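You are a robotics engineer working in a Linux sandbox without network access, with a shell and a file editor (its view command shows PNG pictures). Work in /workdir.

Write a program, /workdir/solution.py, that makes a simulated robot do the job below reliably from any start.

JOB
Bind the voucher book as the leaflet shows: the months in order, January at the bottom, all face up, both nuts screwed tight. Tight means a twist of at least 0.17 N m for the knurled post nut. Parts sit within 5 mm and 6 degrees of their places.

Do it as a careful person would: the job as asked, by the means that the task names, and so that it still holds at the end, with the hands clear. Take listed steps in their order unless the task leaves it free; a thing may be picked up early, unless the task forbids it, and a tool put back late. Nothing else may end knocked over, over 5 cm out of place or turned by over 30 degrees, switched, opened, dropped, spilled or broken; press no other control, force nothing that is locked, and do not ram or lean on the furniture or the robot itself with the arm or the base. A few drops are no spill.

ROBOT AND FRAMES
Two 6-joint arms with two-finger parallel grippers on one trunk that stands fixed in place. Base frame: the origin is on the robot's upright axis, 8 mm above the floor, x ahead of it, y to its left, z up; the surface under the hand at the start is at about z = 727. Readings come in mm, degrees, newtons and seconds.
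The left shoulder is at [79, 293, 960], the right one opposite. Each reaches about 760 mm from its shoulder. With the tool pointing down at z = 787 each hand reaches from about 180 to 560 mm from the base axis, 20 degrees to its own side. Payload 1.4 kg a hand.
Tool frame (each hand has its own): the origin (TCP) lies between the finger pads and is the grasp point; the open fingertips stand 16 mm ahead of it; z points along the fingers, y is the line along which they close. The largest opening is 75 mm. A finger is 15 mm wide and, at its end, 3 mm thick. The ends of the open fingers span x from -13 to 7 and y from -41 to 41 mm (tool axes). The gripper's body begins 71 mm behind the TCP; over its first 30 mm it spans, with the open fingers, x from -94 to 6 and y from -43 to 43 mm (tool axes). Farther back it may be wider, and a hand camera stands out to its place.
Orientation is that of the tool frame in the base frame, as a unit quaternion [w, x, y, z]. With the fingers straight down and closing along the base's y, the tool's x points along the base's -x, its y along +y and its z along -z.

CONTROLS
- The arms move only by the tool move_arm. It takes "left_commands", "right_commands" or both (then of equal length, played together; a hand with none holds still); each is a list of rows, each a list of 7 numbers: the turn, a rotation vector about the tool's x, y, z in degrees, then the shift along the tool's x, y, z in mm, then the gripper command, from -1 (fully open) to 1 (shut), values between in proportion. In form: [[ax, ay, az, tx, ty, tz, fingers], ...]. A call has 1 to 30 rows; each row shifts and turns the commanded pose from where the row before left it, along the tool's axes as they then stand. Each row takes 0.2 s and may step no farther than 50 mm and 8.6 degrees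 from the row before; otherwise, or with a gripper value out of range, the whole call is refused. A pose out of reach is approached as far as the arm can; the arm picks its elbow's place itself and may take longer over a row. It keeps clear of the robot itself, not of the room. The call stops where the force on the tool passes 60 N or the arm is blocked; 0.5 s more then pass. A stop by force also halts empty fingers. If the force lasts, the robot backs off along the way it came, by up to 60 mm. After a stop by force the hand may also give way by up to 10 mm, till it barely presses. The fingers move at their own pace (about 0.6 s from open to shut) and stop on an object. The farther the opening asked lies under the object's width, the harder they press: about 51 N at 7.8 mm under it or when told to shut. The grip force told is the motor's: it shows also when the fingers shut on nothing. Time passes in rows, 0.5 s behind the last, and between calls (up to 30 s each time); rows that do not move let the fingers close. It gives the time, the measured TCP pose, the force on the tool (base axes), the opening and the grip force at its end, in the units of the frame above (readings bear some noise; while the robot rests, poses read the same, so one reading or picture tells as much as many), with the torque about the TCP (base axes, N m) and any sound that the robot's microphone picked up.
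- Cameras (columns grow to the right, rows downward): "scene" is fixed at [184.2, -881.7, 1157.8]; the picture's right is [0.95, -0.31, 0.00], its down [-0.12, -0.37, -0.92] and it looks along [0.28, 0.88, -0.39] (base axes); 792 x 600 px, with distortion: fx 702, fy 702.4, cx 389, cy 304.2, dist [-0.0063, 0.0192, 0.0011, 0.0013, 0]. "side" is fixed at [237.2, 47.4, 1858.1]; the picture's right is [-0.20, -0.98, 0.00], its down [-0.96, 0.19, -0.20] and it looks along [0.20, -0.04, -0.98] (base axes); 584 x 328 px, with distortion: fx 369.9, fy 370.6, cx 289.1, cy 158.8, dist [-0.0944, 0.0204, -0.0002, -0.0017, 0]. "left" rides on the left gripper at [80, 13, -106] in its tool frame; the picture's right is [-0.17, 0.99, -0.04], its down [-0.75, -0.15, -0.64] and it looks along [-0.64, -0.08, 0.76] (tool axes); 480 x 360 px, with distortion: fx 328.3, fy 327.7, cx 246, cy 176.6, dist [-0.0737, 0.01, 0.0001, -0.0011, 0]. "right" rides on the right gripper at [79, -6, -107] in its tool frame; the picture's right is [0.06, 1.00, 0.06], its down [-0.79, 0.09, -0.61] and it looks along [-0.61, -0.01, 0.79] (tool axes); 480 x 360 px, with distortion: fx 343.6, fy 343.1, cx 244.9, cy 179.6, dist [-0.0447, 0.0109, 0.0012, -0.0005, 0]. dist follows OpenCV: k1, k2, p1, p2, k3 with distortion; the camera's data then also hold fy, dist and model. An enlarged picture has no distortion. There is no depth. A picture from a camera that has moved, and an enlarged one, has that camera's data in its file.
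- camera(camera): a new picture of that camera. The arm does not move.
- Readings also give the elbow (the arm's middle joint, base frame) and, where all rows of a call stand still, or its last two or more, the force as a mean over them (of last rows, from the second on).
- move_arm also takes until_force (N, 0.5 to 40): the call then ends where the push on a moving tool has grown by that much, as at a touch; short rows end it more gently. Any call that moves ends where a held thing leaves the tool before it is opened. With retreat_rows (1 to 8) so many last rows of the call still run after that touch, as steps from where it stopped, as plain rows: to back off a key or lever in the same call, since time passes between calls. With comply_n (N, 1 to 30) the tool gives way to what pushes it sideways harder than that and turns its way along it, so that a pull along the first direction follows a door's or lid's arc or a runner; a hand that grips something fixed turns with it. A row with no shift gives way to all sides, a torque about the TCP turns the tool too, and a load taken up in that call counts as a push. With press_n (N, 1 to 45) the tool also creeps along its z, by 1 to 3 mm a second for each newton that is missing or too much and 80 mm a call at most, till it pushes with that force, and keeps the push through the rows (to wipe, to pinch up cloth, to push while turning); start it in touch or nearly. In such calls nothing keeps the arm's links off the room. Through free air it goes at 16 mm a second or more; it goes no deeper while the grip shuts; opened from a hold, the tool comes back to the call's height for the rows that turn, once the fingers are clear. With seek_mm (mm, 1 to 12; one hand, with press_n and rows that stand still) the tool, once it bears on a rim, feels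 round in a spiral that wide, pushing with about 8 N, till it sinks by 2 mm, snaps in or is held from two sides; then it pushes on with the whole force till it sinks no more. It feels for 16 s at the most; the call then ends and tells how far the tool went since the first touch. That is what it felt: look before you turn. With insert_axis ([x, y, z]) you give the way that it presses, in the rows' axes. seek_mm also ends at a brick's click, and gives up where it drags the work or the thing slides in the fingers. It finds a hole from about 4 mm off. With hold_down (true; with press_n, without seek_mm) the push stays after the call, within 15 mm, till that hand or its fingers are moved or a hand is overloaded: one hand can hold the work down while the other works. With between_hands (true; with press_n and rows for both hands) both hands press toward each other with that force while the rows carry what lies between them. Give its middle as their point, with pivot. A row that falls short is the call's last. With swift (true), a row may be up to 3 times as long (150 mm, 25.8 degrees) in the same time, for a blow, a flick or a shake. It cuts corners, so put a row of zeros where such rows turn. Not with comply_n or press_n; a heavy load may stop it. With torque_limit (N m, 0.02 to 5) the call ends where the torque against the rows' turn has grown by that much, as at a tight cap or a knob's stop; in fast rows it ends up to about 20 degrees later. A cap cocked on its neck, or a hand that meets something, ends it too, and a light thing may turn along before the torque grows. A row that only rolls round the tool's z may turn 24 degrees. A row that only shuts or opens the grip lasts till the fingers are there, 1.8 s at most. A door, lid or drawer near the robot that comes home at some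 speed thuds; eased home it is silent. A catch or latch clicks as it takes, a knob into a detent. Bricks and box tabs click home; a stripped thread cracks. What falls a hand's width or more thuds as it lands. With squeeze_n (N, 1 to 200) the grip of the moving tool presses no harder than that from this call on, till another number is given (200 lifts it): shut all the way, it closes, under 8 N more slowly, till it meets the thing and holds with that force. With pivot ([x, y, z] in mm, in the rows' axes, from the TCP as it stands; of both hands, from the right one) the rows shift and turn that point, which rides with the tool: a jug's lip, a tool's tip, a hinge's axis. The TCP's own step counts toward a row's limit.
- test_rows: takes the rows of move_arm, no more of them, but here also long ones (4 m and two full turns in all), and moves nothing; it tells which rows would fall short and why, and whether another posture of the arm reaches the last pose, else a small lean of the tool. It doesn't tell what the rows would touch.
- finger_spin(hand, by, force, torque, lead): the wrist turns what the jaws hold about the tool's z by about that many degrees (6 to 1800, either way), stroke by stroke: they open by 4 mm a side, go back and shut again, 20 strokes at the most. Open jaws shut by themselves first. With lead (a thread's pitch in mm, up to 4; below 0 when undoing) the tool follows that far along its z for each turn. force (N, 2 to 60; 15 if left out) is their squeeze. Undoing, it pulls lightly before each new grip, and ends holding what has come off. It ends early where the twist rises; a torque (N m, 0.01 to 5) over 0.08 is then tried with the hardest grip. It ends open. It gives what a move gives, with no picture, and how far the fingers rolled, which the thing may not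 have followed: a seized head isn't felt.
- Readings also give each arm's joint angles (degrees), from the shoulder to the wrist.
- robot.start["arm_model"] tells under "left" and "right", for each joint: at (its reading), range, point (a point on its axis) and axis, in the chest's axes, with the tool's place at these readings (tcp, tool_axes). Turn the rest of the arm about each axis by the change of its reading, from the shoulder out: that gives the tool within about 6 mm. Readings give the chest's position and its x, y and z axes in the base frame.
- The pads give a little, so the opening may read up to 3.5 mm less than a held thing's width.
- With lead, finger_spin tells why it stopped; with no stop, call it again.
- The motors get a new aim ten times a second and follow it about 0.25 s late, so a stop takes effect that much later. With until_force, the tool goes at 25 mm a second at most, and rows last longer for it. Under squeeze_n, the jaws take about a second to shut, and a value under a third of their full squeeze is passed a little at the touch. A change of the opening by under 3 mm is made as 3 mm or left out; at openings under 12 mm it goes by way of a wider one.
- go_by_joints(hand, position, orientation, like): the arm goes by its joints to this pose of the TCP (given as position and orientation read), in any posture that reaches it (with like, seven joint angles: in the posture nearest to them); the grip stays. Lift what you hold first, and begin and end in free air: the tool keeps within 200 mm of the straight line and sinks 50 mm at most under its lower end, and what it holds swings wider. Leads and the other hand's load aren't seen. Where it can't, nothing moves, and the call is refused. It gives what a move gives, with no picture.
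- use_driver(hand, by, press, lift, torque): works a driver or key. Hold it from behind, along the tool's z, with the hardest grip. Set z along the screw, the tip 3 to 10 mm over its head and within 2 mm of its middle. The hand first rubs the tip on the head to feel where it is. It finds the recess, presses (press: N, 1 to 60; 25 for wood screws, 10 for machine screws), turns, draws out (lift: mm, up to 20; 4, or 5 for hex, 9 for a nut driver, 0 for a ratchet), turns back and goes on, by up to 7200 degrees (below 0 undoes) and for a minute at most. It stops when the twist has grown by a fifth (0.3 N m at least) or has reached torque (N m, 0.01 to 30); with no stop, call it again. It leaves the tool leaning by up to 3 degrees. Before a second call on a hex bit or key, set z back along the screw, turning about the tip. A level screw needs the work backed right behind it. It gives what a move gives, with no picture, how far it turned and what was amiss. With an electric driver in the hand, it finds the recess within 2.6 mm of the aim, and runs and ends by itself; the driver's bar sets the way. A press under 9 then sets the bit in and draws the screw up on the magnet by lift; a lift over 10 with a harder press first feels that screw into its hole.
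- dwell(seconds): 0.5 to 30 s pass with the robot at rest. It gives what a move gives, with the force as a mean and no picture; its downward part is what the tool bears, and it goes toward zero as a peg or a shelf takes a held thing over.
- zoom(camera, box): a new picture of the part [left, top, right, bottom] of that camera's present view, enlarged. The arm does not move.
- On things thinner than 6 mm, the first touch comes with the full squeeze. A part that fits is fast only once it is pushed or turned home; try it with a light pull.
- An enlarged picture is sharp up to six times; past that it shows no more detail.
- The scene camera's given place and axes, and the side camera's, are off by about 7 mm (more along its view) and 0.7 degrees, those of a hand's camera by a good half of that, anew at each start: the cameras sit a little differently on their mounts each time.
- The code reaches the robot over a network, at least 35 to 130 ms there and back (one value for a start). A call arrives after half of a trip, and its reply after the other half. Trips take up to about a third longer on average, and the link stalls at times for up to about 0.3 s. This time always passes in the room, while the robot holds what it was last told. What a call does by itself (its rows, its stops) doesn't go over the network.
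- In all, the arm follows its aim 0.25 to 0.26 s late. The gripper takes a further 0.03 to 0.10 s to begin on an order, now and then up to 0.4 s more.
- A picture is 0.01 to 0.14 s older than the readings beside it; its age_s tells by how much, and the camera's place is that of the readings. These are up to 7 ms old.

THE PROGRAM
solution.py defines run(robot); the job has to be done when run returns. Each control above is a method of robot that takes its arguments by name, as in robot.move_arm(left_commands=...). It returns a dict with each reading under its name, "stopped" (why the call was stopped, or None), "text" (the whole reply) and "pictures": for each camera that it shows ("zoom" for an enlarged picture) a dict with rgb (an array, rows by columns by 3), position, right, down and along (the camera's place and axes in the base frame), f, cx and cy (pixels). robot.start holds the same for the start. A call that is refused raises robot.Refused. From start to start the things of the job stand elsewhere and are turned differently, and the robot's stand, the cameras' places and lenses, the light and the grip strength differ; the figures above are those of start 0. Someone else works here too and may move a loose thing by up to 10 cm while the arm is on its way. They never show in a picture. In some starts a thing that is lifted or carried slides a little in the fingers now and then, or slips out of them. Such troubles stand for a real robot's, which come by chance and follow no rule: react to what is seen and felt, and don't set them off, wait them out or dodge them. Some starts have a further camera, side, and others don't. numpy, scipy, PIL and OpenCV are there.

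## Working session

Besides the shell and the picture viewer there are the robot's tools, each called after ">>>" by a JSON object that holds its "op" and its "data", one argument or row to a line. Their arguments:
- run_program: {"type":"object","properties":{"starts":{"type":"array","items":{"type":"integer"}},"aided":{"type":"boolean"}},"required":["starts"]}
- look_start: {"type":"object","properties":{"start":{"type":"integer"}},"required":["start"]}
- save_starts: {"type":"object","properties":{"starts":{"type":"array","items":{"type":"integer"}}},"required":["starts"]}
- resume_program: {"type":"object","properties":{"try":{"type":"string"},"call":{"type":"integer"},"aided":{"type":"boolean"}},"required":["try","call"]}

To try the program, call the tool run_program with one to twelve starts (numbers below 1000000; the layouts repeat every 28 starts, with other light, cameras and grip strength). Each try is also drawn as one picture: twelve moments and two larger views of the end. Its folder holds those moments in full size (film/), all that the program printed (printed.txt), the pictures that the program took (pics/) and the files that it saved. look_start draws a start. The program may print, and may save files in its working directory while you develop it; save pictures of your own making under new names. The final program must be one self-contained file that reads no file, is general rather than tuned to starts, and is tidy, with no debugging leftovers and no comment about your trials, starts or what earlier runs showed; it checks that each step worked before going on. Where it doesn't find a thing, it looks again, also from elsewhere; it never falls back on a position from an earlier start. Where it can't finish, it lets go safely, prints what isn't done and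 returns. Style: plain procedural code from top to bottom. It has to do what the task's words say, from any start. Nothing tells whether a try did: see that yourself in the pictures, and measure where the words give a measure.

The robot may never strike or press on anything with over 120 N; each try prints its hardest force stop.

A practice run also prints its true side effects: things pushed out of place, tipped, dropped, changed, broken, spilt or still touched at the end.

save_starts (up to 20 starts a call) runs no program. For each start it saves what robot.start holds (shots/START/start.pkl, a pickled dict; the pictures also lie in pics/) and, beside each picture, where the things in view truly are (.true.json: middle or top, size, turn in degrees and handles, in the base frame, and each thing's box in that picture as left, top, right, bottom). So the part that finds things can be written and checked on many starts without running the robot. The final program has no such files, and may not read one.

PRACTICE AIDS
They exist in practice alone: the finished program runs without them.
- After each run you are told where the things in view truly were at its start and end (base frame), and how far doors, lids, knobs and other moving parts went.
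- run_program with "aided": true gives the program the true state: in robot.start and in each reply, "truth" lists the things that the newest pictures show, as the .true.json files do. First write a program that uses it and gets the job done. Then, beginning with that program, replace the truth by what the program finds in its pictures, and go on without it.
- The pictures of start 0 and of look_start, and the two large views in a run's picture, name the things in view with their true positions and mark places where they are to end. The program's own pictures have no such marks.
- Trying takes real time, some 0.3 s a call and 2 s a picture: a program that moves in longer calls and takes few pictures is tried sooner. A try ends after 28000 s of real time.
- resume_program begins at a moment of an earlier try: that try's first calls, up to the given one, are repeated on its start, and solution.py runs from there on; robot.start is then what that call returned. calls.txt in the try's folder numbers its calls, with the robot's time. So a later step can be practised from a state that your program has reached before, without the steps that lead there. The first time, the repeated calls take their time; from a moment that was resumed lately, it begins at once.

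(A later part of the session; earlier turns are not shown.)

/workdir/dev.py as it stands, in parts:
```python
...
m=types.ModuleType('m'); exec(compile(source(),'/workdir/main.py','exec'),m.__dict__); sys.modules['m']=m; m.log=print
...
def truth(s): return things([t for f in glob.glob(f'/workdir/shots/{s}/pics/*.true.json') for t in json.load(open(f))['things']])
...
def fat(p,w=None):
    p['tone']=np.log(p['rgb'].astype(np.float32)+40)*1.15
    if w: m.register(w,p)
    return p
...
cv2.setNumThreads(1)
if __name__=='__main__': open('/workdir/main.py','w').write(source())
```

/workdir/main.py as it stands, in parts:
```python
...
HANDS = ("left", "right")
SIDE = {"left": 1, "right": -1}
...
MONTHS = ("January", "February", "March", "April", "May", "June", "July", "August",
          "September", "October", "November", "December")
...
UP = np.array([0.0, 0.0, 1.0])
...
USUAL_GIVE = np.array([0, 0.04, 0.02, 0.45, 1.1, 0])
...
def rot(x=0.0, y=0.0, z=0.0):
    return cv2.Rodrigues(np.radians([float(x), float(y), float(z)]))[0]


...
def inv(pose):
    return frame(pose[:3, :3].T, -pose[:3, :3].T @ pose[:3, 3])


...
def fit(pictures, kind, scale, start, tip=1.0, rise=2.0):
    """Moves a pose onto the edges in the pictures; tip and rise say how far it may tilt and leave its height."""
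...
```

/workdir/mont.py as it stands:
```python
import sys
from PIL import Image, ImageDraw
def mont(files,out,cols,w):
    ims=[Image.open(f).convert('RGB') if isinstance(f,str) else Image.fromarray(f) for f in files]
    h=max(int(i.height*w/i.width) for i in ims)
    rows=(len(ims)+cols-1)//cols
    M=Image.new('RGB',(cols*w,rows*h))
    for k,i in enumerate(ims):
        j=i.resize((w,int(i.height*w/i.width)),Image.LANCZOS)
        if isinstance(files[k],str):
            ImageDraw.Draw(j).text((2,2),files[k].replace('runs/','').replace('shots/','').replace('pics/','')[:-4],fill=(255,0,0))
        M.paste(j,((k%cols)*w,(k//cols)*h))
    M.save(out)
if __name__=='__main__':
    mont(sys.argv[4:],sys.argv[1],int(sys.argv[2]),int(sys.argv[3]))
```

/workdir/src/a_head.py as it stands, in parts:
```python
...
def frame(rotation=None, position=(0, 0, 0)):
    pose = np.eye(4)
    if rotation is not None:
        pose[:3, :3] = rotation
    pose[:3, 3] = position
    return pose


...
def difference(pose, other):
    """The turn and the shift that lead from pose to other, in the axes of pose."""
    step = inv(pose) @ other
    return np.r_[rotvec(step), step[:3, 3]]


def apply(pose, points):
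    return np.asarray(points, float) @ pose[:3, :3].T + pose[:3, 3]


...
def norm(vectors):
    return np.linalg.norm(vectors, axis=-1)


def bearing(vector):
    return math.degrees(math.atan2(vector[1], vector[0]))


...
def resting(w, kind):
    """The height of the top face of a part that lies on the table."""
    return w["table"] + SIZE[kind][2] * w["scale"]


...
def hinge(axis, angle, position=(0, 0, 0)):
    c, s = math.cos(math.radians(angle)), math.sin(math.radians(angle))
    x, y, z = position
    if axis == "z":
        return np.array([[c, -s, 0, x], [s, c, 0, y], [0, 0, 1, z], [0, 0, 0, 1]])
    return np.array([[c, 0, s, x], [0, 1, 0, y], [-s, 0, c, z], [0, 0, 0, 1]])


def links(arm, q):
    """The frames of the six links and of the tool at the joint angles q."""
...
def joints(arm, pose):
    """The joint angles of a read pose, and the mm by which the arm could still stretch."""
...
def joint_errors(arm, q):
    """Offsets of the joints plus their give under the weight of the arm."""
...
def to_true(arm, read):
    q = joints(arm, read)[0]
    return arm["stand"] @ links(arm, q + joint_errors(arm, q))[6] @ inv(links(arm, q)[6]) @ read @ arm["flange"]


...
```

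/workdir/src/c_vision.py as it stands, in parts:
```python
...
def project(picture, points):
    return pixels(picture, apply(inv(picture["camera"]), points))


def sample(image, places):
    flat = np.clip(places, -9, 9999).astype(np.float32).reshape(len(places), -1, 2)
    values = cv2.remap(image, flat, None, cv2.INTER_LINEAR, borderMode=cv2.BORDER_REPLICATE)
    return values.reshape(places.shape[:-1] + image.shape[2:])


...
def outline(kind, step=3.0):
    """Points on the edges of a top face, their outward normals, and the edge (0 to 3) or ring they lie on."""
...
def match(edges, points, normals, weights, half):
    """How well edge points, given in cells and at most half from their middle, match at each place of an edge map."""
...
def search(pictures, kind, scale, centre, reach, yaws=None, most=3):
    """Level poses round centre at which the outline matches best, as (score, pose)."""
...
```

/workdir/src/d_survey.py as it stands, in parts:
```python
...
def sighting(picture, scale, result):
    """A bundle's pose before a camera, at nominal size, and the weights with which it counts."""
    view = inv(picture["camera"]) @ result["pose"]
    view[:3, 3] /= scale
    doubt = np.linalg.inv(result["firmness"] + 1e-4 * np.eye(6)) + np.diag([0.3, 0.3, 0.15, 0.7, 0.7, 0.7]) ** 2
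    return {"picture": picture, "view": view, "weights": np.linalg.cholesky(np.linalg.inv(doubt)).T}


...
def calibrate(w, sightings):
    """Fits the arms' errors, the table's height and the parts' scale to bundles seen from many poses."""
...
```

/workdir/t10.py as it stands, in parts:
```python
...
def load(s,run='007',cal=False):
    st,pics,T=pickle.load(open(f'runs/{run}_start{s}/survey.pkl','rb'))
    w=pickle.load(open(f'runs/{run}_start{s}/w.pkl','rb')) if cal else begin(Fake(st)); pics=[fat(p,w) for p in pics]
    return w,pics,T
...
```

```bash
cd /workdir && cat > t70.py <<'E'
from dev import *
from m import *
import copy
m.log=lambda *a:0
for d in (sorted(glob.glob('runs/045_start1*'))+['runs/043_start8'])[int(sys.argv[1])::2]:
    s=int(d.split('start')[1]);w,S=pickle.load(open(f'sg/{s}.pkl','rb'))
    for h in HANDS: w[h]['stand']=np.eye(4)
    for x in S: x['name']=min(MONTHS,key=lambda n:norm((x['picture']['camera']@frame(None,x['view'][:3,3]*w['scale']))[:3,3]-w['parts'][n][:3,3]));x['late']=0
    left=set(MONTHS);last=max(x['picture']['n'] for x in S);skip=False
    for l in open(d+'/log.txt').read().split('\n'):
        g=re.match(r'  #(\d+) camera',l)
        if l.startswith('STEP'): left.discard(l.split()[1]);skip=True
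        if l.startswith('CK'): skip=False
        if g and int(g[1])>last and not skip:
            p=fat(pickle.load(open(f'{d}/p/{g[1]}.pkl','rb')),w)
            for nm in left:
                A=w['parts'][nm]
                if sample(p['free'],project(p,apply(A,outline('bundle')[0]))).mean()<.45: continue
                R=[fit([p],'bundle',w['scale'],q,6,25) for _,q in search([p],'bundle',w['scale'],A[:3,3]+2*UP,18,bearing(A[:3,0])+np.array([-2,0,2]),1)]
                if R and R[0]['score']>.85 and R[0]['seen']>.5:
                    x=sighting(p,w['scale'],R[0]);x['picture']={k:v for k,v in p.items() if k not in('rgb','tone','free')};x.update(name=nm,late=1);S.append(x)
    pickle.dump((w,S),open(f'sg/all{s}.pkl','wb'))
E
python t70.py 0 & python t70.py 1; wait
cat > t71.py <<'E'
from dev import *
from m import *
rows=[]
for f in sorted(glob.glob('sg/all*.pkl')):
    w,S=pickle.load(open(f,'rb'));w['table']=735;calibrate(w,[x for x in S if not x['late']])
    def at(x): p=x['picture'];return to_true(w[p['hand']],p['read'])@w[p['hand']]['mount']@frame(x['view'][:3,:3],x['view'][:3,3]*w['scale'])
    for x in S:
        O=[at(y)[:3,3] for y in S if y['name']==x['name'] and not y['late']]
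        if not O: continue
        h=x['picture']['hand'];q,st=joints(w[h],x['picture']['read']);R=rot(z=-q[0])
        rows.append(np.r_[int(f[6:-4]),SIDE[h],x['picture']['n'],q,q[3]+q[2]-q[1],R@(at(x)[:3,3]-np.median(O,0)),np.degrees(R@at(x)[:3,2])[:2]])
rows=np.array(rows);pickle.dump(rows,open('sg/rows.pkl','wb'));rows=rows[norm(rows[:,10:13])<20]
for a,b in ((0,20),(20,25),(25,30),(30,35),(35,40),(40,50),(50,70),(70,140)):
    r=rows[(rows[:,5]>a)&(rows[:,5]<=b)];print(a,b,len(r),r[:,10:].mean(0),r[:,10:].std(0))
np.set_printoptions(threshold=99999,precision=1);print(rows[norm(rows[:,10:13])>6.5])
E
python t71.py | sed 's/  */ /g'
```

```text
0 20 10 [ 4.34 0.06 -0.21 -0.33 0.17] [5.88 2.65 2.63 0.4 0.41]
20 25 9 [ 2.54 0.67 -0.08 -0.48 0.04] [3.75 1.6 1.68 0.65 0.26]
25 30 8 [ 1.05 -0.17 0.72 -0.36 0.1 ] [4.32 1.68 1.23 0.66 0.3 ]
30 35 43 [ 0.99 0.32 0.08 -0.26 0.13] [2.38 1.17 1.21 0.86 0.79]
35 40 22 [ 0.13 0.16 0.28 -0.14 -0.26] [1.7 1.58 0.91 1.11 0.5 ]
40 50 206 [-0.41 0.06 0.18 -0.22 0.18] [1.94 1.38 1.79 0.96 0.8 ]
50 70 289 [-0.21 0.13 0.1 -0.23 0.1 ] [1.76 1.64 1.76 0.91 0.68]
70 140 205 [-0.52 0.16 0.07 -0.29 0. ] [1.26 1.31 1.38 1.05 0.95]
[[ 10. 1. 14. -23.5 47.9 45. 79.9 -0.4 1.3 77. -10. 5.9 8.9 0.4 -1.5]
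 [ 10. 1. 14. -23.5 47.9 45. 79.9 -0.4 1.3 77. -11.4 2.9 8.7 0.2 -1.8]
 [ 10. 1. 18. -47.2 44.6 44.5 83.7 21.6 57. 83.6 -4.6 -2.2 6.8 1.3 -1.6]
 [ 10. 1. 22. -30.8 48.3 59.7 61.7 -36.8 -96.5 73. -6.2 0.7 7.3 1.2 0.8]
 [ 10. -1. 44. -1.9 65.5 63. 88.4 2.2 -32.3 85.9 -3.7 -6.8 8.9 -3. 1.5]
 [ 10. -1. 56. 39.2 48.4 44.8 87.9 -1. 8.5 84.3 -7.3 -4.2 8.3 -2.7 3.1]
 [ 12. 1. 12. -6.4 52.3 52.5 77. 0.5 -1.5 77.2 8.9 1.7 -8.6 -0.4 -0.1]
 [ 12. 1. 32. 6. 45.5 49. 62.2 -20.8 -89.1 65.7 -0.6 -6.7 3.2 -4.3 2.8]
 [ 12. -1. 44. -2.1 65.4 63.1 88.2 2.2 -32.4 85.9 -5.4 -5.8 8.2 -2.4 2.3]
 [ 12. -1. 56. 38.9 48.1 44.4 87.8 -1.2 8.4 84.1 -6. -0.5 4.6 0.1 0.1]
 [ 13. 1. 14. -23.1 48. 45.3 79.6 -0.2 1.5 76.9 -11.1 7.2 8.7 -0. -1.8]
 [ 13. -1. 44. -2.2 65. 62.6 88.5 2.1 -32.7 86.1 -4.5 -3.9 6.9 -1.9 2. ]
 [ 14. 1. 10. 13.3 53.1 54. 76.5 1. -6.2 77.3 -4.5 4. 5.3 1.2 -0.1]
 [ 14. 1. 237. 30.2 18.3 30. 54.1 -26.5 -110.2 65.7 5.5 -2.9 3.6 -1.6 0.6]
 [ 14. 1. 265. 3.6 20.5 31.7 66.9 29.9 83.6 78. 9.5 -0.3 -0.8 0. -0. ]
 [ 14. 1. 308. 3.7 24.1 40.4 60.2 28.4 108.3 76.4 6.5 1.4 1. -0.1 0. ]
 [ 16. 1. 4. 12.9 84.9 98.3 73.8 14.7 98. 87.2 1.1 5. 5.5 0.3 -2.1]
 [ 16. 1. 202. -20.3 11.7 19.4 34.7 -2.6 109.4 42.3 9.7 4.7 -0.4 -0.1 -0.4]
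 [ 16. 1. 247. -7. 12.5 22.2 45.6 -21.4 -111.4 55.4 6.7 3.1 0.3 -1.1 0.4]
 [ 16. 1. 276. 2.7 16.4 24.5 66.7 -28.7 -110.2 74.9 10.3 0.8 -1. 0.3 -0.4]
 [ 16. 1. 689. 12.6 15.3 20. 93.7 -22.8 -60.8 98.4 9.7 -1.2 -0.2 -0.1 0.5]
 [ 19. 1. 10. 13. 52.7 53.1 77. 1.2 -6.3 77.4 -8.1 14.1 8.4 1.1 -0.7]
 [ 19. 1. 26. -8.2 37.2 33.5 72.6 -26.1 -86.4 69. -4.5 -0.9 6.5 -3.5 3.5]
 [ 19. -1. 56. 38.9 48.5 45.1 87.8 -0.8 8.3 84.4 -7.3 1.8 7.1 -0.1 3.4]
 [ 8. 1. 6. 6.9 60.8 73.4 60.6 19. 92.1 73.2 -9.4 9.2 0.1 -1.6 -3.2]
 [ 8. 1. 8. 2.2 65.1 63.1 88. -2. 32.5 86. -7.6 0.8 -0.3 0.1 -0.5]
 [ 8. 1. 8. 2.2 65.1 63.1 88. -2. 32.5 86. -8. 2.6 -0.3 -0.2 -0.2]
 [ 8. 1. 12. -6.5 52.2 51.9 77.5 0.5 -1.5 77.1 7.3 0.3 -2.2 0. 0.1]
 [ 8. 1. 26. -8.2 37.4 34.8 71.3 -26.5 -86.1 68.8 8. 0.5 1.2 -0.5 1.4]
 [ 8. -1. 58. 31. 48.9 61.3 60.8 36.9 96.3 73.2 4.7 -5.1 0. 0.5 -0.1]
 [ 8. 1. 169. 17. 11.8 17.3 46.7 -23.5 -110.6 52.1 17.9 -3.9 -7.6 -0.1 0.3]
 [ 8. 1. 441. 5.7 19. 27.2 64.6 -30.1 -108.5 72.8 10.8 -1.2 0.1 -0.4 0.3]
 [ 8. 1. 497. 6.3 34.2 54.3 66. -25.8 -81.7 86.1 8.9 -1.7 -1.5 -0. 0.3]]
```

```bash
cd /workdir && cat > t72.py <<'E'
from dev import *
from m import *
def prep(arm,y):
    y['q']=q=joints(arm,y['picture']['read'])[0];y['t']=joint_errors(dict(arm,offset=0,give=1),q);L=links(arm,q);y['rest']=inv(L[6])@y['picture']['read']
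    ax=[L[0][:3,2],-L[1][:3,1],L[2][:3,1],L[3][:3,1],L[4][:3,2],L[5][:3,2]]
    y['J']=np.array([np.cross(a,L[6][:3,3]-l[:3,3]) for a,l in zip(ax,L)]).T
def tt(arm,y,p):
    J=y['J'];e=p[:6]+(USUAL_GIVE+np.r_[0,p[6:10],0])*y['t'];A=J[:,:3]
    d=J[:,3:]@(p[18]*p[3:6]+p[19]*(e-p[:6])[3:])
    e[:3]-=A.T@np.linalg.solve(A@A.T+(40+p[20])**2*np.eye(3),d)
    B=frame(None,arm['base'])@frame(rot(p[16],p[17]),p[21:24])@frame(None,-arm['base'])
    return B@links(arm,y['q']+e)[6]@y['rest']@frame(rot(*p[10:13]),p[13:16])
def cal(s,fixed,extra,late=True):
    f=f'sg/all{s}.pkl';w,S=pickle.load(open(f,'rb'));T=truth(s)
    S=[x for x in S if x['name'] in T and norm((T[x['name']]-w['parts'][x['name']])[:3,3])<42 and norm(difference(w['parts'][x['name']],x['picture']['camera']@frame(x['view'][:3,:3],x['view'][:3,3]*w['scale'])))<24 and (late or not x['late'])]
    for x in S: prep(w[x['picture']['hand']],x)
    U=sorted({x['name'] for x in S});own=[U.index(x['name']) for x in S];tr=np.array([np.r_[T[n][:2,3],bearing(T[n][:3,0])] for n in U])
    g=lambda k:extra.get(k,1e-6)
    sp1=[1.0,0.7,0.7,2.5,2.5,2.5]+[.03,.03,.25,.4]+[.6]*3+[.8]*3+[g('tilt')]*2+[g('k1'),g('k2'),g('lam')]+[g('base')]*3;N=24
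    spread=np.array(sp1*2+[15,.08]);cams={}
    hi=np.array([HANDS.index(x['picture']['hand']) for x in S]);V=np.array([x['view'] for x in S]);Wt=np.array([x['weights'] for x in S])
    def mis(x):
        P=x[:2*N].reshape(2,N);C=np.zeros((len(S),4,4))
        for k,h in enumerate(HANDS):
            key=(k,P[k].tobytes())
            if key not in cams: cams[key]=np.array([tt(w[h],y,P[k])@w[h]['mount'] for y in S if y['picture']['hand']==h])
            C[hi==k]=cams[key]
        w['table'],w['scale']=T['table']+x[2*N],T['scale']+x[2*N+1]
        v=V.copy();v[:,:3,3]*=w['scale'];sp=x[2*N+2:].reshape(-1,3)
        pl=np.array([inv(hinge('z',a,(px,py,resting(w,'bundle')))) for px,py,a in tr+sp])
        off=pl[own]@C@v;mis.e=e=np.c_[Rotation.from_matrix(off[:,:3,:3]).as_rotvec(degrees=True),off[:,:3,3]/w['scale']]
        return np.r_[(Wt@e[...,None]).ravel(),x[:2*N+2]/spread,fixed*np.r_[sp.ravel(),x[2*N]]/1.0]
    x=np.zeros(2*N+2+tr.size);sc=np.r_[spread,np.full(tr.size,5)];act=sc>1e-5
    def full(z): y=np.zeros(len(sc));y[act]=z;return y
    for l in ('soft_l1','cauchy'):
        r=least_squares(lambda z:mis(full(z)),x[act],loss=l,f_scale=3,x_scale=sc[act],max_nfev=25,ftol=1e-4);x=full(r.x)
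    mis(x);return dict(cost=r.cost,P=x[:2*N].reshape(2,N),table=x[2*N],scale=x[2*N+1],spots=x[2*N+2:].reshape(-1,3),e=mis.e,S=S,w=w)
if __name__=='__main__':
  for s in [8,14,16,10,17,19][int(sys.argv[1])::2]:
    out=[]
    for fx,extra in ((0,dict(tilt=.7)),(0,dict(tilt=.7,base=10)),(0,dict(tilt=.7,k1=2,k2=2,lam=30)),(1,dict(tilt=.7,k1=2,k2=2,lam=30)),(1,dict(tilt=.7,base=10))):
        r=cal(s,fx,extra);P=r['P']
        out.append(f"{s} {fx} {'+'.join(extra)} cost {round(r['cost'])} sp {np.sqrt((r['spots']**2).mean(0)).round(1)} "+' '.join(f"{p[:5].round(1)}{p[16:21].round(2)}" for p in P))
    print('\n'.join(out),flush=True)
E
(python t72.py 0 & python t72.py 1; wait) | sed 's/  */ /g'
```

```text
14 0 tilt cost 198 sp [16.1 6.6 1.2] [ 1. -0.4 0.5 3.1 0.1][ 0.34 -1.25 0. 0. 0. ] [1. 0.2 0.1 0.8 1. ][-0.37 -0.45 0. 0. 0. ]
14 0 tilt+base cost 183 sp [12. 1.3 0.4] [ 0. -0.7 0. 3.4 0.1][ 0.31 -1.16 0. 0. 0. ] [ 0.4 -0. -0.1 0.9 0.9][-0.26 -0.35 0. 0. 0. ]
14 0 tilt+k1+k2+lam cost 194 sp [15.6 6.6 1.2] [ 1.1 -0.5 0.5 3.2 0.1][ 0.34 -1.24 0.04 -0.04 2.13] [1. 0.4 0.2 1. 1.1][-0.45 -0.35 0.44 0.16 6.54]
14 1 tilt+k1+k2+lam cost 358 sp [10.9 1.3 0.6] [ 0.5 -2.2 -0.7 3.8 0.2][ 0.09 -2.08 0.25 0.4 -2.72] [0.3 1. 0.4 1. 1.2][-0.58 -0.08 0.59 0.25 -6.06]
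14 1 tilt+base cost 222 sp [2.7 1.2 0.3] [-0.3 -0.5 0.2 3.3 0.1][ 0.3 -1.21 0. 0. 0. ] [ 0. -0.2 -0. 0.8 1. ][-0.24 -0.45 0. 0. 0. ]
8 0 tilt cost 338 sp [15.6 8.1 1.5] [ 1.5 -1.7 -0.9 6. 0.7][-0.24 -0.43 0. 0. 0. ] [1.1 0.2 0.5 0. 1. ][-0.28 -0.32 0. 0. 0. ]
8 0 tilt+base cost 336 sp [12.9 2.8 0.6] [ 0.5 -1.4 -0.9 6.2 0.7][-0.23 -0.4 0. 0. 0. ] [ 0.1 0.1 0.6 -0.2 1. ][-0.29 -0.3 0. 0. 0. ]
8 0 tilt+k1+k2+lam cost 335 sp [15.6 8.3 1.5] [ 1.6 -1.5 -0.8 6.2 0.7][ -0.22 -0.38 0.06 -0.92 -11.57] [1.1 0.2 0.5 0. 1. ][-0.27 -0.35 0.04 0.51 -1.88]
8 1 tilt+k1+k2+lam cost 510 sp [10.3 3.4 0.8] [ 1. -3.3 -2.1 7.1 0.8][-0.64 -1.39 0.28 -0.3 29.74] [0.2 0.3 0.5 0.1 1. ][-0.3 -0.3 0.06 0.54 -2.88]
8 1 tilt+base cost 405 sp [3.9 2.3 0.4] [ 0. -1.1 -0.7 6.3 0.7][-0.25 -0.43 0. 0. 0. ] [-0.4 0.1 0.8 -0.3 1. ][-0.26 -0.44 0. 0. 0. ]
10 0 tilt cost 239 sp [ 6.7 10.9 0.8] [-1.1 0.2 -0.4 -2. 1.1][ 0.01 -0.05 0. 0. 0. ] [-1. -1.1 0.3 -0.8 1.4][-0.21 -1.58 0. 0. 0. ]
10 0 tilt+base cost 237 sp [5.7 4. 0.3] [-0.4 0.2 -0.4 -2. 1.1][-0.01 -0.01 0. 0. 0. ] [-0.1 -1.2 0.2 -0.8 1.4][-0.15 -1.55 0. 0. 0. ]
10 0 tilt+k1+k2+lam cost 236 sp [ 6.7 10.9 0.8] [-1.1 0.3 -0.3 -2. 1.1][ 0.01 -0.07 -0.01 0.56 4.6 ] [-1. -1. 0.4 -0.7 1.4][-0.19 -1.62 -0.16 0.11 -7.18]
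10 1 tilt+k1+k2+lam cost 368 sp [4.1 4. 0.2] [-0.4 2.3 0.9 -2.3 1. ][ 0.25 0.83 0.08 0.21 -11.67] [-0.1 -2.2 -0.1 -0.7 1.3][ 0.09 -2.14 -0.29 -0.07 -9.94]
10 1 tilt+base cost 279 sp [2.8 1.2 0.4] [-0.8 0.2 -0.4 -2. 1.1][0.02 0.16 0. 0. 0. ] [-0.4 -1.1 0.1 -0.6 1.4][-0.17 -1.44 0. 0. 0. ]
16 0 tilt cost 334 sp [9.2 8.9 2.1] [ 1.7 -1.7 -1. 3.8 -0.3][-0.02 -0.75 0. 0. 0. ] [ 2.4 -0.5 -0.1 -1. -1.8][-0.1 -1.06 0. 0. 0. ]
16 0 tilt+base cost 331 sp [5.9 5.2 0.5] [ 0.1 -1.6 -1. 3.9 -0.3][-0.06 -0.74 0. 0. 0. ] [ 0.8 -0.7 -0.2 -1. -1.8][-0.11 -1.05 0. 0. 0. ]
16 0 tilt+k1+k2+lam cost 329 sp [9. 8.9 2.1] [ 1.7 -1.2 -0.7 4.2 -0.3][-0.03 -0.79 0.25 -0.44 43.27] [ 2.4 -0.4 -0.1 -0.9 -1.8][-0.12 -1.06 -0.12 1.05 -6.41]
16 1 tilt+k1+k2+lam cost 467 sp [5.2 2.3 1.1] [ 0.8 -3.5 -2.3 4.9 -0.2][-0.34 -1.74 0.32 -1.32 34.37] [ 1.5 0.7 0.8 -1.1 -1.8][-0.18 -0.71 -0.08 -0.18 -0.13]
16 1 tilt+base cost 371 sp [2.5 1.3 0.4] [-0. -1.6 -0.8 3.8 -0.3][-0.07 -0.82 0. 0. 0. ] [ 0.7 -0.6 0. -1.1 -1.8][-0.1 -1.18 0. 0. 0. ]
17 0 tilt cost 122 sp [11.7 2.3 0.4] [ 0.6 -0.2 0.6 1.7 -1.6][ 0.58 -0.98 0. 0. 0. ] [-0.2 -0.4 0.5 1.1 1.8][-0.26 -1.07 0. 0. 0. ]
17 0 tilt+base cost 107 sp [11.1 3.2 0.4] [ 0.2 -0.5 0.5 1.6 -1.5][ 0.47 -0.88 0. 0. 0. ] [-0.1 -0.5 0.3 1.1 1.7][-0.21 -0.98 0. 0. 0. ]
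17 0 tilt+k1+k2+lam cost 120 sp [11.4 2.1 0.4] [ 0.6 -0.1 0.6 1.8 -1.6][ 0.6 -0.95 0.09 0.08 4.58] [-0.1 -0.3 0.5 1.2 1.8][-0.28 -1.05 0.1 0.41 5.62]
17 1 tilt+k1+k2+lam cost 249 sp [6.7 1.5 0.4] [ 0.9 -1. -0.3 2.3 -1.6][ 0.56 -1.24 0.23 0.34 -9.2 ] [-0.1 -2. -0.7 1.4 1.8][-0.25 -1.58 0.14 0.77 -8.38]
17 1 tilt+base cost 138 sp [2.3 1.1 0.4] [ 0.2 -0.5 0.5 1.6 -1.5][ 0.45 -0.9 0. 0. 0. ] [-0.1 -0.5 0.3 1.2 1.8][-0.2 -0.98 0. 0. 0. ]
19 0 tilt cost 191 sp [8.7 3.2 0.9] [ 0.6 -0.4 0.4 -1.3 0.5][ 0.22 -1.44 0. 0. 0. ] [ 1. -0.5 0.6 -3.5 -0.7][ 0.04 -1.36 0. 0. 0. ]
19 0 tilt+base cost 191 sp [6.8 3.4 0.3] [ 0. -0.4 0.4 -1.3 0.5][ 0.21 -1.44 0. 0. 0. ] [ 0.3 -0.6 0.5 -3.5 -0.7][ 0.02 -1.37 0. 0. 0. ]
19 0 tilt+k1+k2+lam cost 189 sp [8.9 3.2 0.9] [ 0.7 -0.3 0.4 -1.2 0.5][ 0.2 -1.46 -0.06 0.66 -8.46] [ 1. -0.4 0.6 -3.3 -0.7][ 0.03 -1.37 -0.05 0.59 1.53]
19 1 tilt+k1+k2+lam cost 281 sp [5.5 1.4 0.6] [ 0.2 -0.3 0.5 -1.3 0.5][ 0.17 -1.52 -0. 0.62 -4.21] [ 0.7 1. 1.7 -3.7 -0.7][ 0.05 -0.94 0.06 0.4 -1.05]
19 1 tilt+base cost 233 sp [3.3 0.9 0.3] [-0.2 -0.4 0.4 -1.3 0.5][ 0.19 -1.46 0. 0. 0. ] [ 0.2 -0.4 0.7 -3.5 -0.7][ 0.02 -1.39 0. 0. 0. ]
```

```bash
cd /workdir; ls; wc -l src/*.py; cat full_dev.py; cat dev.py; ls runs | tail -20
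```

```text
L
P
R
S
__pycache__
a.out
b.out
bak
cover_test.py
dev.py
drag_test.py
ed.py
full_dev.py
grip_test.py
harness.py
lib.py
lift_test.py
main.py
mont.py
nut_test.py
o1.txt
o2.txt
obs5.pkl
pics
runs
sg
shots
sim.out
sim.py
solution.py
src
src_old
start0
t1.py
t10.py
t11.py
t12.py
t13.py
t14.py
t15.py
t16.py
t17.py
t18.py
t19.py
t2.py
t20.py
t21.py
t22.py
t23.py
t24.py
t25.py
t3.py
t4.py
t40.py
t41.py
t42.py
t43.py
t44.py
t45.py
t46.py
t47.py
t48.py
t49.py
t5.py
t50.py
t51.py
t52.py
t6.py
t60.py
t61.py
t62.py
t63.py
t64.py
t65.py
t66.py
t67.py
t68.py
t69.py
t7.py
t70.py
t71.py
t72.py
t8.py
t9.py
thread_test.py
tight_test.py
v
vis.py
  197 src/a_head.py
   91 src/b_motion.py
  307 src/c_vision.py
  139 src/d_survey.py
   97 src/e_parts.py
  106 src/f_room.py
  266 src/g_plan.py
  158 src/h_look.py
  273 src/i_act.py
  159 src/ii_nuts.py
  123 src/j_run.py
 1916 total
import sys; sys.path.insert(0,'/workdir')
from harness import *
def run(robot):
    m.run(Logged(robot))
import os; os.environ["OPENBLAS_NUM_THREADS"]="1"
import pickle,glob,json,time,sys,os,re
import numpy as np, cv2
np.set_printoptions(precision=2,suppress=True,linewidth=200)
def source(): return ''.join(open(f).read() for f in sorted(glob.glob('/workdir/src/*.py'))).rstrip()+'\n'
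import types,linecache
linecache.cache['/workdir/main.py']=(0,None,source().splitlines(True),'/workdir/main.py')
m=types.ModuleType('m'); exec(compile(source(),'/workdir/main.py','exec'),m.__dict__); sys.modules['m']=m; m.log=print
from mont import mont
def things(L):
    T={}
    for t in L:
        n=t['name'].split()[0].capitalize() if 'bundle' in t['name'] else t['name'].split()[-1]
        b='bundle' in t['name']
        c=np.array([*t['centre'][:2],t['foot_top_z'][1] if n!='back' else t['foot_top_z'][0]+6])-b*m.rot(z=t['yaw'])@[6,0,0]
        T[n]=m.frame(m.rot(z=t['yaw']),c)
        if n=='back': T['scale']=(t['size'][0]+t['size'][2])/279; T['table']=t['foot_top_z'][0]
    return T
def truth(s): return things([t for f in glob.glob(f'/workdir/shots/{s}/pics/*.true.json') for t in json.load(open(f))['things']])
def draw(p,items=(),k=1):
    im=cv2.resize(p['rgb'],None,fx=k,fy=k,interpolation=cv2.INTER_CUBIC)
    for kind,scale,T,col in items:
        P=m.outline(kind)[0]*scale if isinstance(kind,str) else np.array(kind,float)*scale
        for u in m.project(p,m.apply(T,P)): cv2.circle(im,tuple(((np.clip((u+.5)*k-.5,-99,9999))*16).round().astype(int).tolist()),12,col,-1,cv2.LINE_AA,4)
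    return im
def ortho(pics,T,xr,yr,k=1):
    U,V=np.meshgrid(np.arange(xr[0],xr[1],1/k),-np.arange(-yr[1],-yr[0],1/k)); G=m.apply(T,np.stack([U,V,0*U],-1));a=0;b=1e-30
    for p in pics:
        uv=m.project(p,G);wt=(m.sample(p['free'],uv)/m.norm(G-p['camera'][:3,3])**8)[...,None];a=a+wt*m.sample(p['rgb'],uv);b=b+wt
    return (a/b).astype(np.uint8)
def slim(p): return {k:v for k,v in p.items() if k not in('tone','free')}
def fat(p,w=None):
    p['tone']=np.log(p['rgb'].astype(np.float32)+40)*1.15
    if w: m.register(w,p)
    return p
class Fake:
    def __init__(s,st): s.start=st
cv2.setNumThreads(1)
if __name__=='__main__': open('/workdir/main.py','w').write(source())
043_start2
043_start4
043_start5
043_start6
043_start8
043_start9
044_start8
045_start10
045_start11
045_start12
045_start13
045_start14
045_start15
045_start16
045_start17
045_start19
045_start9
046_start0
047_start14
048_start14
```

```bash
cd /workdir; cat src/a_head.py src/b_motion.py
```

```text
"""Binds the voucher book: twelve bundles in month order, cover, clamp bar, two nuts.

Units are mm and degrees; poses are 4 x 4 matrices. A part's frame lies in the middle
of its top face, with x along it (toward the tab) and y toward its holes. A "read" pose
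of a tool is what the motors tell, a "true" pose is corrected by the calibration.
"""
import functools
import itertools
import math
import re

import cv2
import numpy as np
from scipy.optimize import least_squares, linear_sum_assignment
from scipy.spatial.transform import Rotation

HANDS = ("left", "right")
SIDE = {"left": 1, "right": -1}
OTHER = {"left": "right", "right": "left"}
BINDER = "left"
MONTHS = ("January", "February", "March", "April", "May", "June", "July", "August",
          "September", "October", "November", "December")
NUTS = ("first nut", "second nut")
LAYERS = MONTHS + ("cover", "bar")
ORDER = LAYERS + NUTS
UP = np.array([0.0, 0.0, 1.0])
HALF_TURN = np.diag([-1.0, -1.0, 1.0, 1.0])

# The parts at their nominal size; the common scale is measured.
SIZE = {"bundle": (125, 56, 8), "cover": (132, 58, 4), "bar": (116, 16, 8),
        "back": (155, 72, 7), "nut": (25, 25, 14), "rack": (92, 115, 12)}
HOLES = {"bundle": [(-40, 18), (40, 18)], "cover": [(-40, 18), (40, 18)],
         "bar": [(-40, 0), (40, 0)], "back": [], "nut": [(0, 0)]}
PRINTED, SAME_PRINT = ("bundle", "cover"), 0.89
BORE = 3.8
RAIL_WIDTH = 10
POSTS = np.array([[-40.0, 18.0, 115.5], [40.0, 18.0, 115.5]])
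QUARTER_HUES = (222, 140, 52, 342)

# The arm.
UPPER_ARM, FOREARM, WRIST_LINK = 264.0, 252.2, 74.0
WRIST = np.array([-44.0, 0.0, -166.3])
JOINT_ENDS = np.array([145, 116, 170, 100.5, 87, 117])
USUAL_GIVE = np.array([0, 0.035, 0.02, 0.42, 1.05, 0])
TRUNK = (190.0, 450.0, 855.0)
FULL_OPENING = 75.0
LIFT = 32.0
MOST_SURVEYS, MOST_TURNS, MOST_STEPS = 3, 6, 26
LEAD, STROKE, TWIST = 1.0, 180, 0.45
SQUEEZE = {"bundle": 5, "cover": 12, "bar": 30, "nut": 25, "back": 200}
BITE = {"bundle": 2.5, "cover": 4.5, "bar": 9, "nut": 9, "back": 9}
DIG = {"bundle": 3.5, "cover": 3.5, "bar": 2, "nut": 0, "back": 0}


# ---------------------------------------------------------------- geometry

def frame(rotation=None, position=(0, 0, 0)):
    pose = np.eye(4)
    if rotation is not None:
        pose[:3, :3] = rotation
    pose[:3, 3] = position
    return pose


def rot(x=0.0, y=0.0, z=0.0):
    return cv2.Rodrigues(np.radians([float(x), float(y), float(z)]))[0]


def rotvec(pose):
    return np.degrees(cv2.Rodrigues(pose[:3, :3])[0].ravel())


def inv(pose):
    return frame(pose[:3, :3].T, -pose[:3, :3].T @ pose[:3, 3])


def difference(pose, other):
    """The turn and the shift that lead from pose to other, in the axes of pose."""
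    step = inv(pose) @ other
    return np.r_[rotvec(step), step[:3, 3]]


def apply(pose, points):
    return np.asarray(points, float) @ pose[:3, :3].T + pose[:3, 3]


def shifted(pose, step):
    return frame(pose[:3, :3], pose[:3, 3] + step)


def norm(vectors):
    return np.linalg.norm(vectors, axis=-1)


def bearing(vector):
    return math.degrees(math.atan2(vector[1], vector[0]))


def wrap(angle):
    return (angle + 180) % 360 - 180


def tilt(pose):
    return math.degrees(math.acos(min(1.0, pose[2, 2])))


def levelled(pose, z):
    return frame(rot(z=bearing(pose[:3, 0])), (pose[0, 3], pose[1, 3], z))


def resting(w, kind):
    """The height of the top face of a part that lies on the table."""
    return w["table"] + SIZE[kind][2] * w["scale"]


def hole_points(w, kind, depth=0.0):
    return np.array([(x, y, -depth * SIZE[kind][2]) for x, y in HOLES[kind]]) * w["scale"]


def corners(kind, scale):
    length, width, _ = SIZE[kind]
    return np.array([[1, 1, 0], [1, -1, 0], [-1, -1, 0], [-1, 1, 0]]) * [length, width, 0] * scale / 2


# ---------------------------------------------------------------- kinematics

def hinge(axis, angle, position=(0, 0, 0)):
    c, s = math.cos(math.radians(angle)), math.sin(math.radians(angle))
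    x, y, z = position
    if axis == "z":
        return np.array([[c, -s, 0, x], [s, c, 0, y], [0, 0, 1, z], [0, 0, 0, 1]])
    return np.array([[c, 0, s, x], [0, 1, 0, y], [-s, 0, c, z], [0, 0, 0, 1]])


def links(arm, q):
    """The frames of the six links and of the tool at the joint angles q."""
    steps = (hinge("z", q[0], arm["base"]), hinge("y", -q[1], (20, 0, 0)),
             hinge("y", q[2], (UPPER_ARM, 0, 0)), hinge("y", q[3], (FOREARM, 0, 0)),
             hinge("z", q[4], (WRIST_LINK, 0, 0)), hinge("y", 90) @ hinge("z", q[5]),
             hinge("z", 0, -WRIST))
    return list(itertools.accumulate(steps, np.matmul))


def joints(arm, pose):
    """The joint angles of a read pose, and the mm by which the arm could still stretch."""
    x, y, z = pose[:3, :3] @ WRIST + pose[:3, 3] - arm["base"]
    azimuth = math.atan2(y, x)
    local = hinge("z", -math.degrees(azimuth)) @ pose
    sideways = math.asin(max(-1.0, min(1.0, local[1, 2])))
    dip = math.atan2(-local[2, 2], local[0, 2])
    out, up = math.hypot(x, y) - 20 - WRIST_LINK * math.cos(dip), z + WRIST_LINK * math.sin(dip)
    span = math.hypot(out, up)
    cosine = (span ** 2 - UPPER_ARM ** 2 - FOREARM ** 2) / (2 * UPPER_ARM * FOREARM)
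    bend = math.acos(max(-1.0, min(1.0, cosine)))
    rise = math.atan2(up, out) + math.atan2(FOREARM * math.sin(bend), UPPER_ARM + FOREARM * math.cos(bend))
    across = (-math.sin(dip), 0, -math.cos(dip))
    roll = math.atan2(-local[:3, 1] @ across, local[:3, 0] @ across)
    return np.degrees([azimuth, rise, bend, dip + rise - bend, sideways, roll]), UPPER_ARM + FOREARM - span


def true_joints(arm, true):
    return joints(arm, inv(arm["stand"]) @ true @ inv(arm["flange"]))


def joint_errors(arm, q):
    """Offsets of the joints plus their give under the weight of the arm."""
    chain = links(arm, q)
    loads = [14.4 * apply(chain[1], (132, 0, 0)), 9.6 * apply(chain[2], (125, 0, 25)),
             4.6 * apply(chain[3], (55, 0, 50)), 3.9 * chain[4][:3, 3], 6.9 * apply(chain[6], (-38, 0, -90))]
    torque = np.zeros(6)
    for j, axis, weight in ((1, -chain[1][:3, 1], 39.4), (2, chain[2][:3, 1], 25.0),
                            (3, chain[3][:3, 1], 15.4), (4, chain[4][:3, 2], 10.8)):
        moment = (sum(loads[j - 1:]) - weight * chain[j][:3, 3]) / 1000
        torque[j] = axis[1] * moment[0] - axis[0] * moment[1]
    return arm["offset"] + arm["give"] * torque


def to_true(arm, read):
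    q = joints(arm, read)[0]
    return arm["stand"] @ links(arm, q + joint_errors(arm, q))[6] @ inv(links(arm, q)[6]) @ read @ arm["flange"]


def to_read(arm, true):
    goal = true_joints(arm, true)[0]
    q = goal - joint_errors(arm, goal)
    return links(arm, np.clip(goal - joint_errors(arm, q), -JOINT_ENDS, JOINT_ENDS))[6]


def slack(arm, true):
    """How far (mm or degrees) a true pose lies inside the reach and the joints' ranges."""
    q, stretch = true_joints(arm, true)
    if stretch <= 0:
        return stretch - 2
    q = q - arm["usual_error"]
    return min(stretch - 2, q[2] - 9, 140 - q[2], 100 - q[3], 86 - abs(q[4]), 116.5 - abs(q[5]), q[1] + 25)


# ---------------------------------------------------------------- moving

def read_pose(reply, hand):
    s, x, y, z = reply[hand + "_orientation"]
    return frame(Rotation.from_quat([x, y, z, s]).as_matrix(), reply[hand + "_position"])


def here(w, hand):
    return to_true(w[hand], read_pose(w["reply"], hand))


def aimed(w, hand):
    return to_true(w[hand], w[hand]["aim"])


def opening(w, hand):
    return w["reply"][hand + "_opening"]


def tool_pose(position, heading, pitch=0.0, lean=0.0):
    """Fingers down, tool x toward heading; pitch tips the fingers toward tool x, lean sideways."""
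    return frame(rot(z=heading) @ rot(x=180 + lean) @ rot(y=pitch), position)


def line(start, end, step=40.0, angle=7.0):
    turn, shift = rotvec(inv(start) @ end), end[:3, 3] - start[:3, 3]
    count = max(1, math.ceil(norm(shift) / step), math.ceil(norm(turn) / angle))
    return [frame(start[:3, :3] @ rot(*turn * k / count), start[:3, 3] + shift * k / count)
            for k in range(1, count + 1)]


def swing(arm, start, end, step=35.0):
    """True poses from start to end with all joints turning evenly."""
    first, last = (true_joints(arm, pose)[0] for pose in (start, end))
    count = len(line(start, end, step))
    while True:
        poses = [arm["stand"] @ links(arm, first + (last - first) * k / count)[6] @ arm["flange"] for k in range(count + 1)]
        if all(len(line(a, b, step)) == 1 for a, b in zip(poses, poses[1:])):
            return poses[1:]
        count += 1 + count // 6


def follow(w, hand, poses, gap=None, **options):
    """Leads the tool through true poses, with the fingers told to stand gap mm apart.

    Tells whether it ended at a force or torque that was asked for; any other stop of a move raises.
    """
    arm, limits = w[hand], (48, 25 if options.get("swift") else 8.4)
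    if gap is not None:
        arm["gap"] = gap
    aims, start, grip = [], aimed(w, hand), float(1 - 2 * arm["gap"] / FULL_OPENING)
    for pose in poses:
        aim = arm["aim"] if np.array_equal(pose, start) else to_read(arm, pose)
        aims += line(aims[-1] if aims else arm["aim"], aim, *limits)
    shortfalls = 0
    while aims:
        lead = line(arm["aim"], aims[0], *limits)[:-1]
        way = [arm["aim"], *lead, *aims][:31]
        rows = [[*difference(a, b).round(6).tolist(), grip] for a, b in zip(way, way[1:])]
        w["reply"] = w["robot"].move_arm(**{hand + "_commands": rows}, **options)
        # A call ends at the first row that falls short.
        stopped, short = w["reply"]["stopped"], re.search(r"out of reach.*?row (\d+)", w["reply"]["text"])
        arm["aim"] = read_pose(w["reply"], hand) if stopped or short else way[-1]
        aims = aims[max(1, (int(short[1]) if short else 30) - len(lead)):]
        shortfalls += bool(short)
        if shortfalls > 4:
            raise RuntimeError("the arm can't go that way")
        if stopped and ("until_force" in options or "torque_limit" in options):
            return True
        if stopped and not np.allclose(way, way[0]):
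            raise RuntimeError(stopped)
        if arm["load"] and not holds(w, hand, arm["load"]):
            raise RuntimeError(f"{arm['load']} slipped")
    return False


def fingers(w, hand, gap, **options):
    follow(w, hand, [aimed(w, hand)] * 3, gap, **options)


def straight(w, hand, goal, step=30.0, gap=None, **options):
    follow(w, hand, line(aimed(w, hand), goal, step), gap, **options)


def trim(w, hand, share=0.6, axes=(1, 1, 1)):
    """Takes over a share of how far the free tool rests from its aim, so that the next move makes up for it."""
    aim, read = w[hand]["aim"], read_pose(w["reply"], hand)
    turn = share * min(axes) * rotvec(inv(aim) @ read)
    w[hand]["aim"] = shifted(aim @ frame(rot(*turn)), share * (read - aim)[:3, 3] * axes)
```

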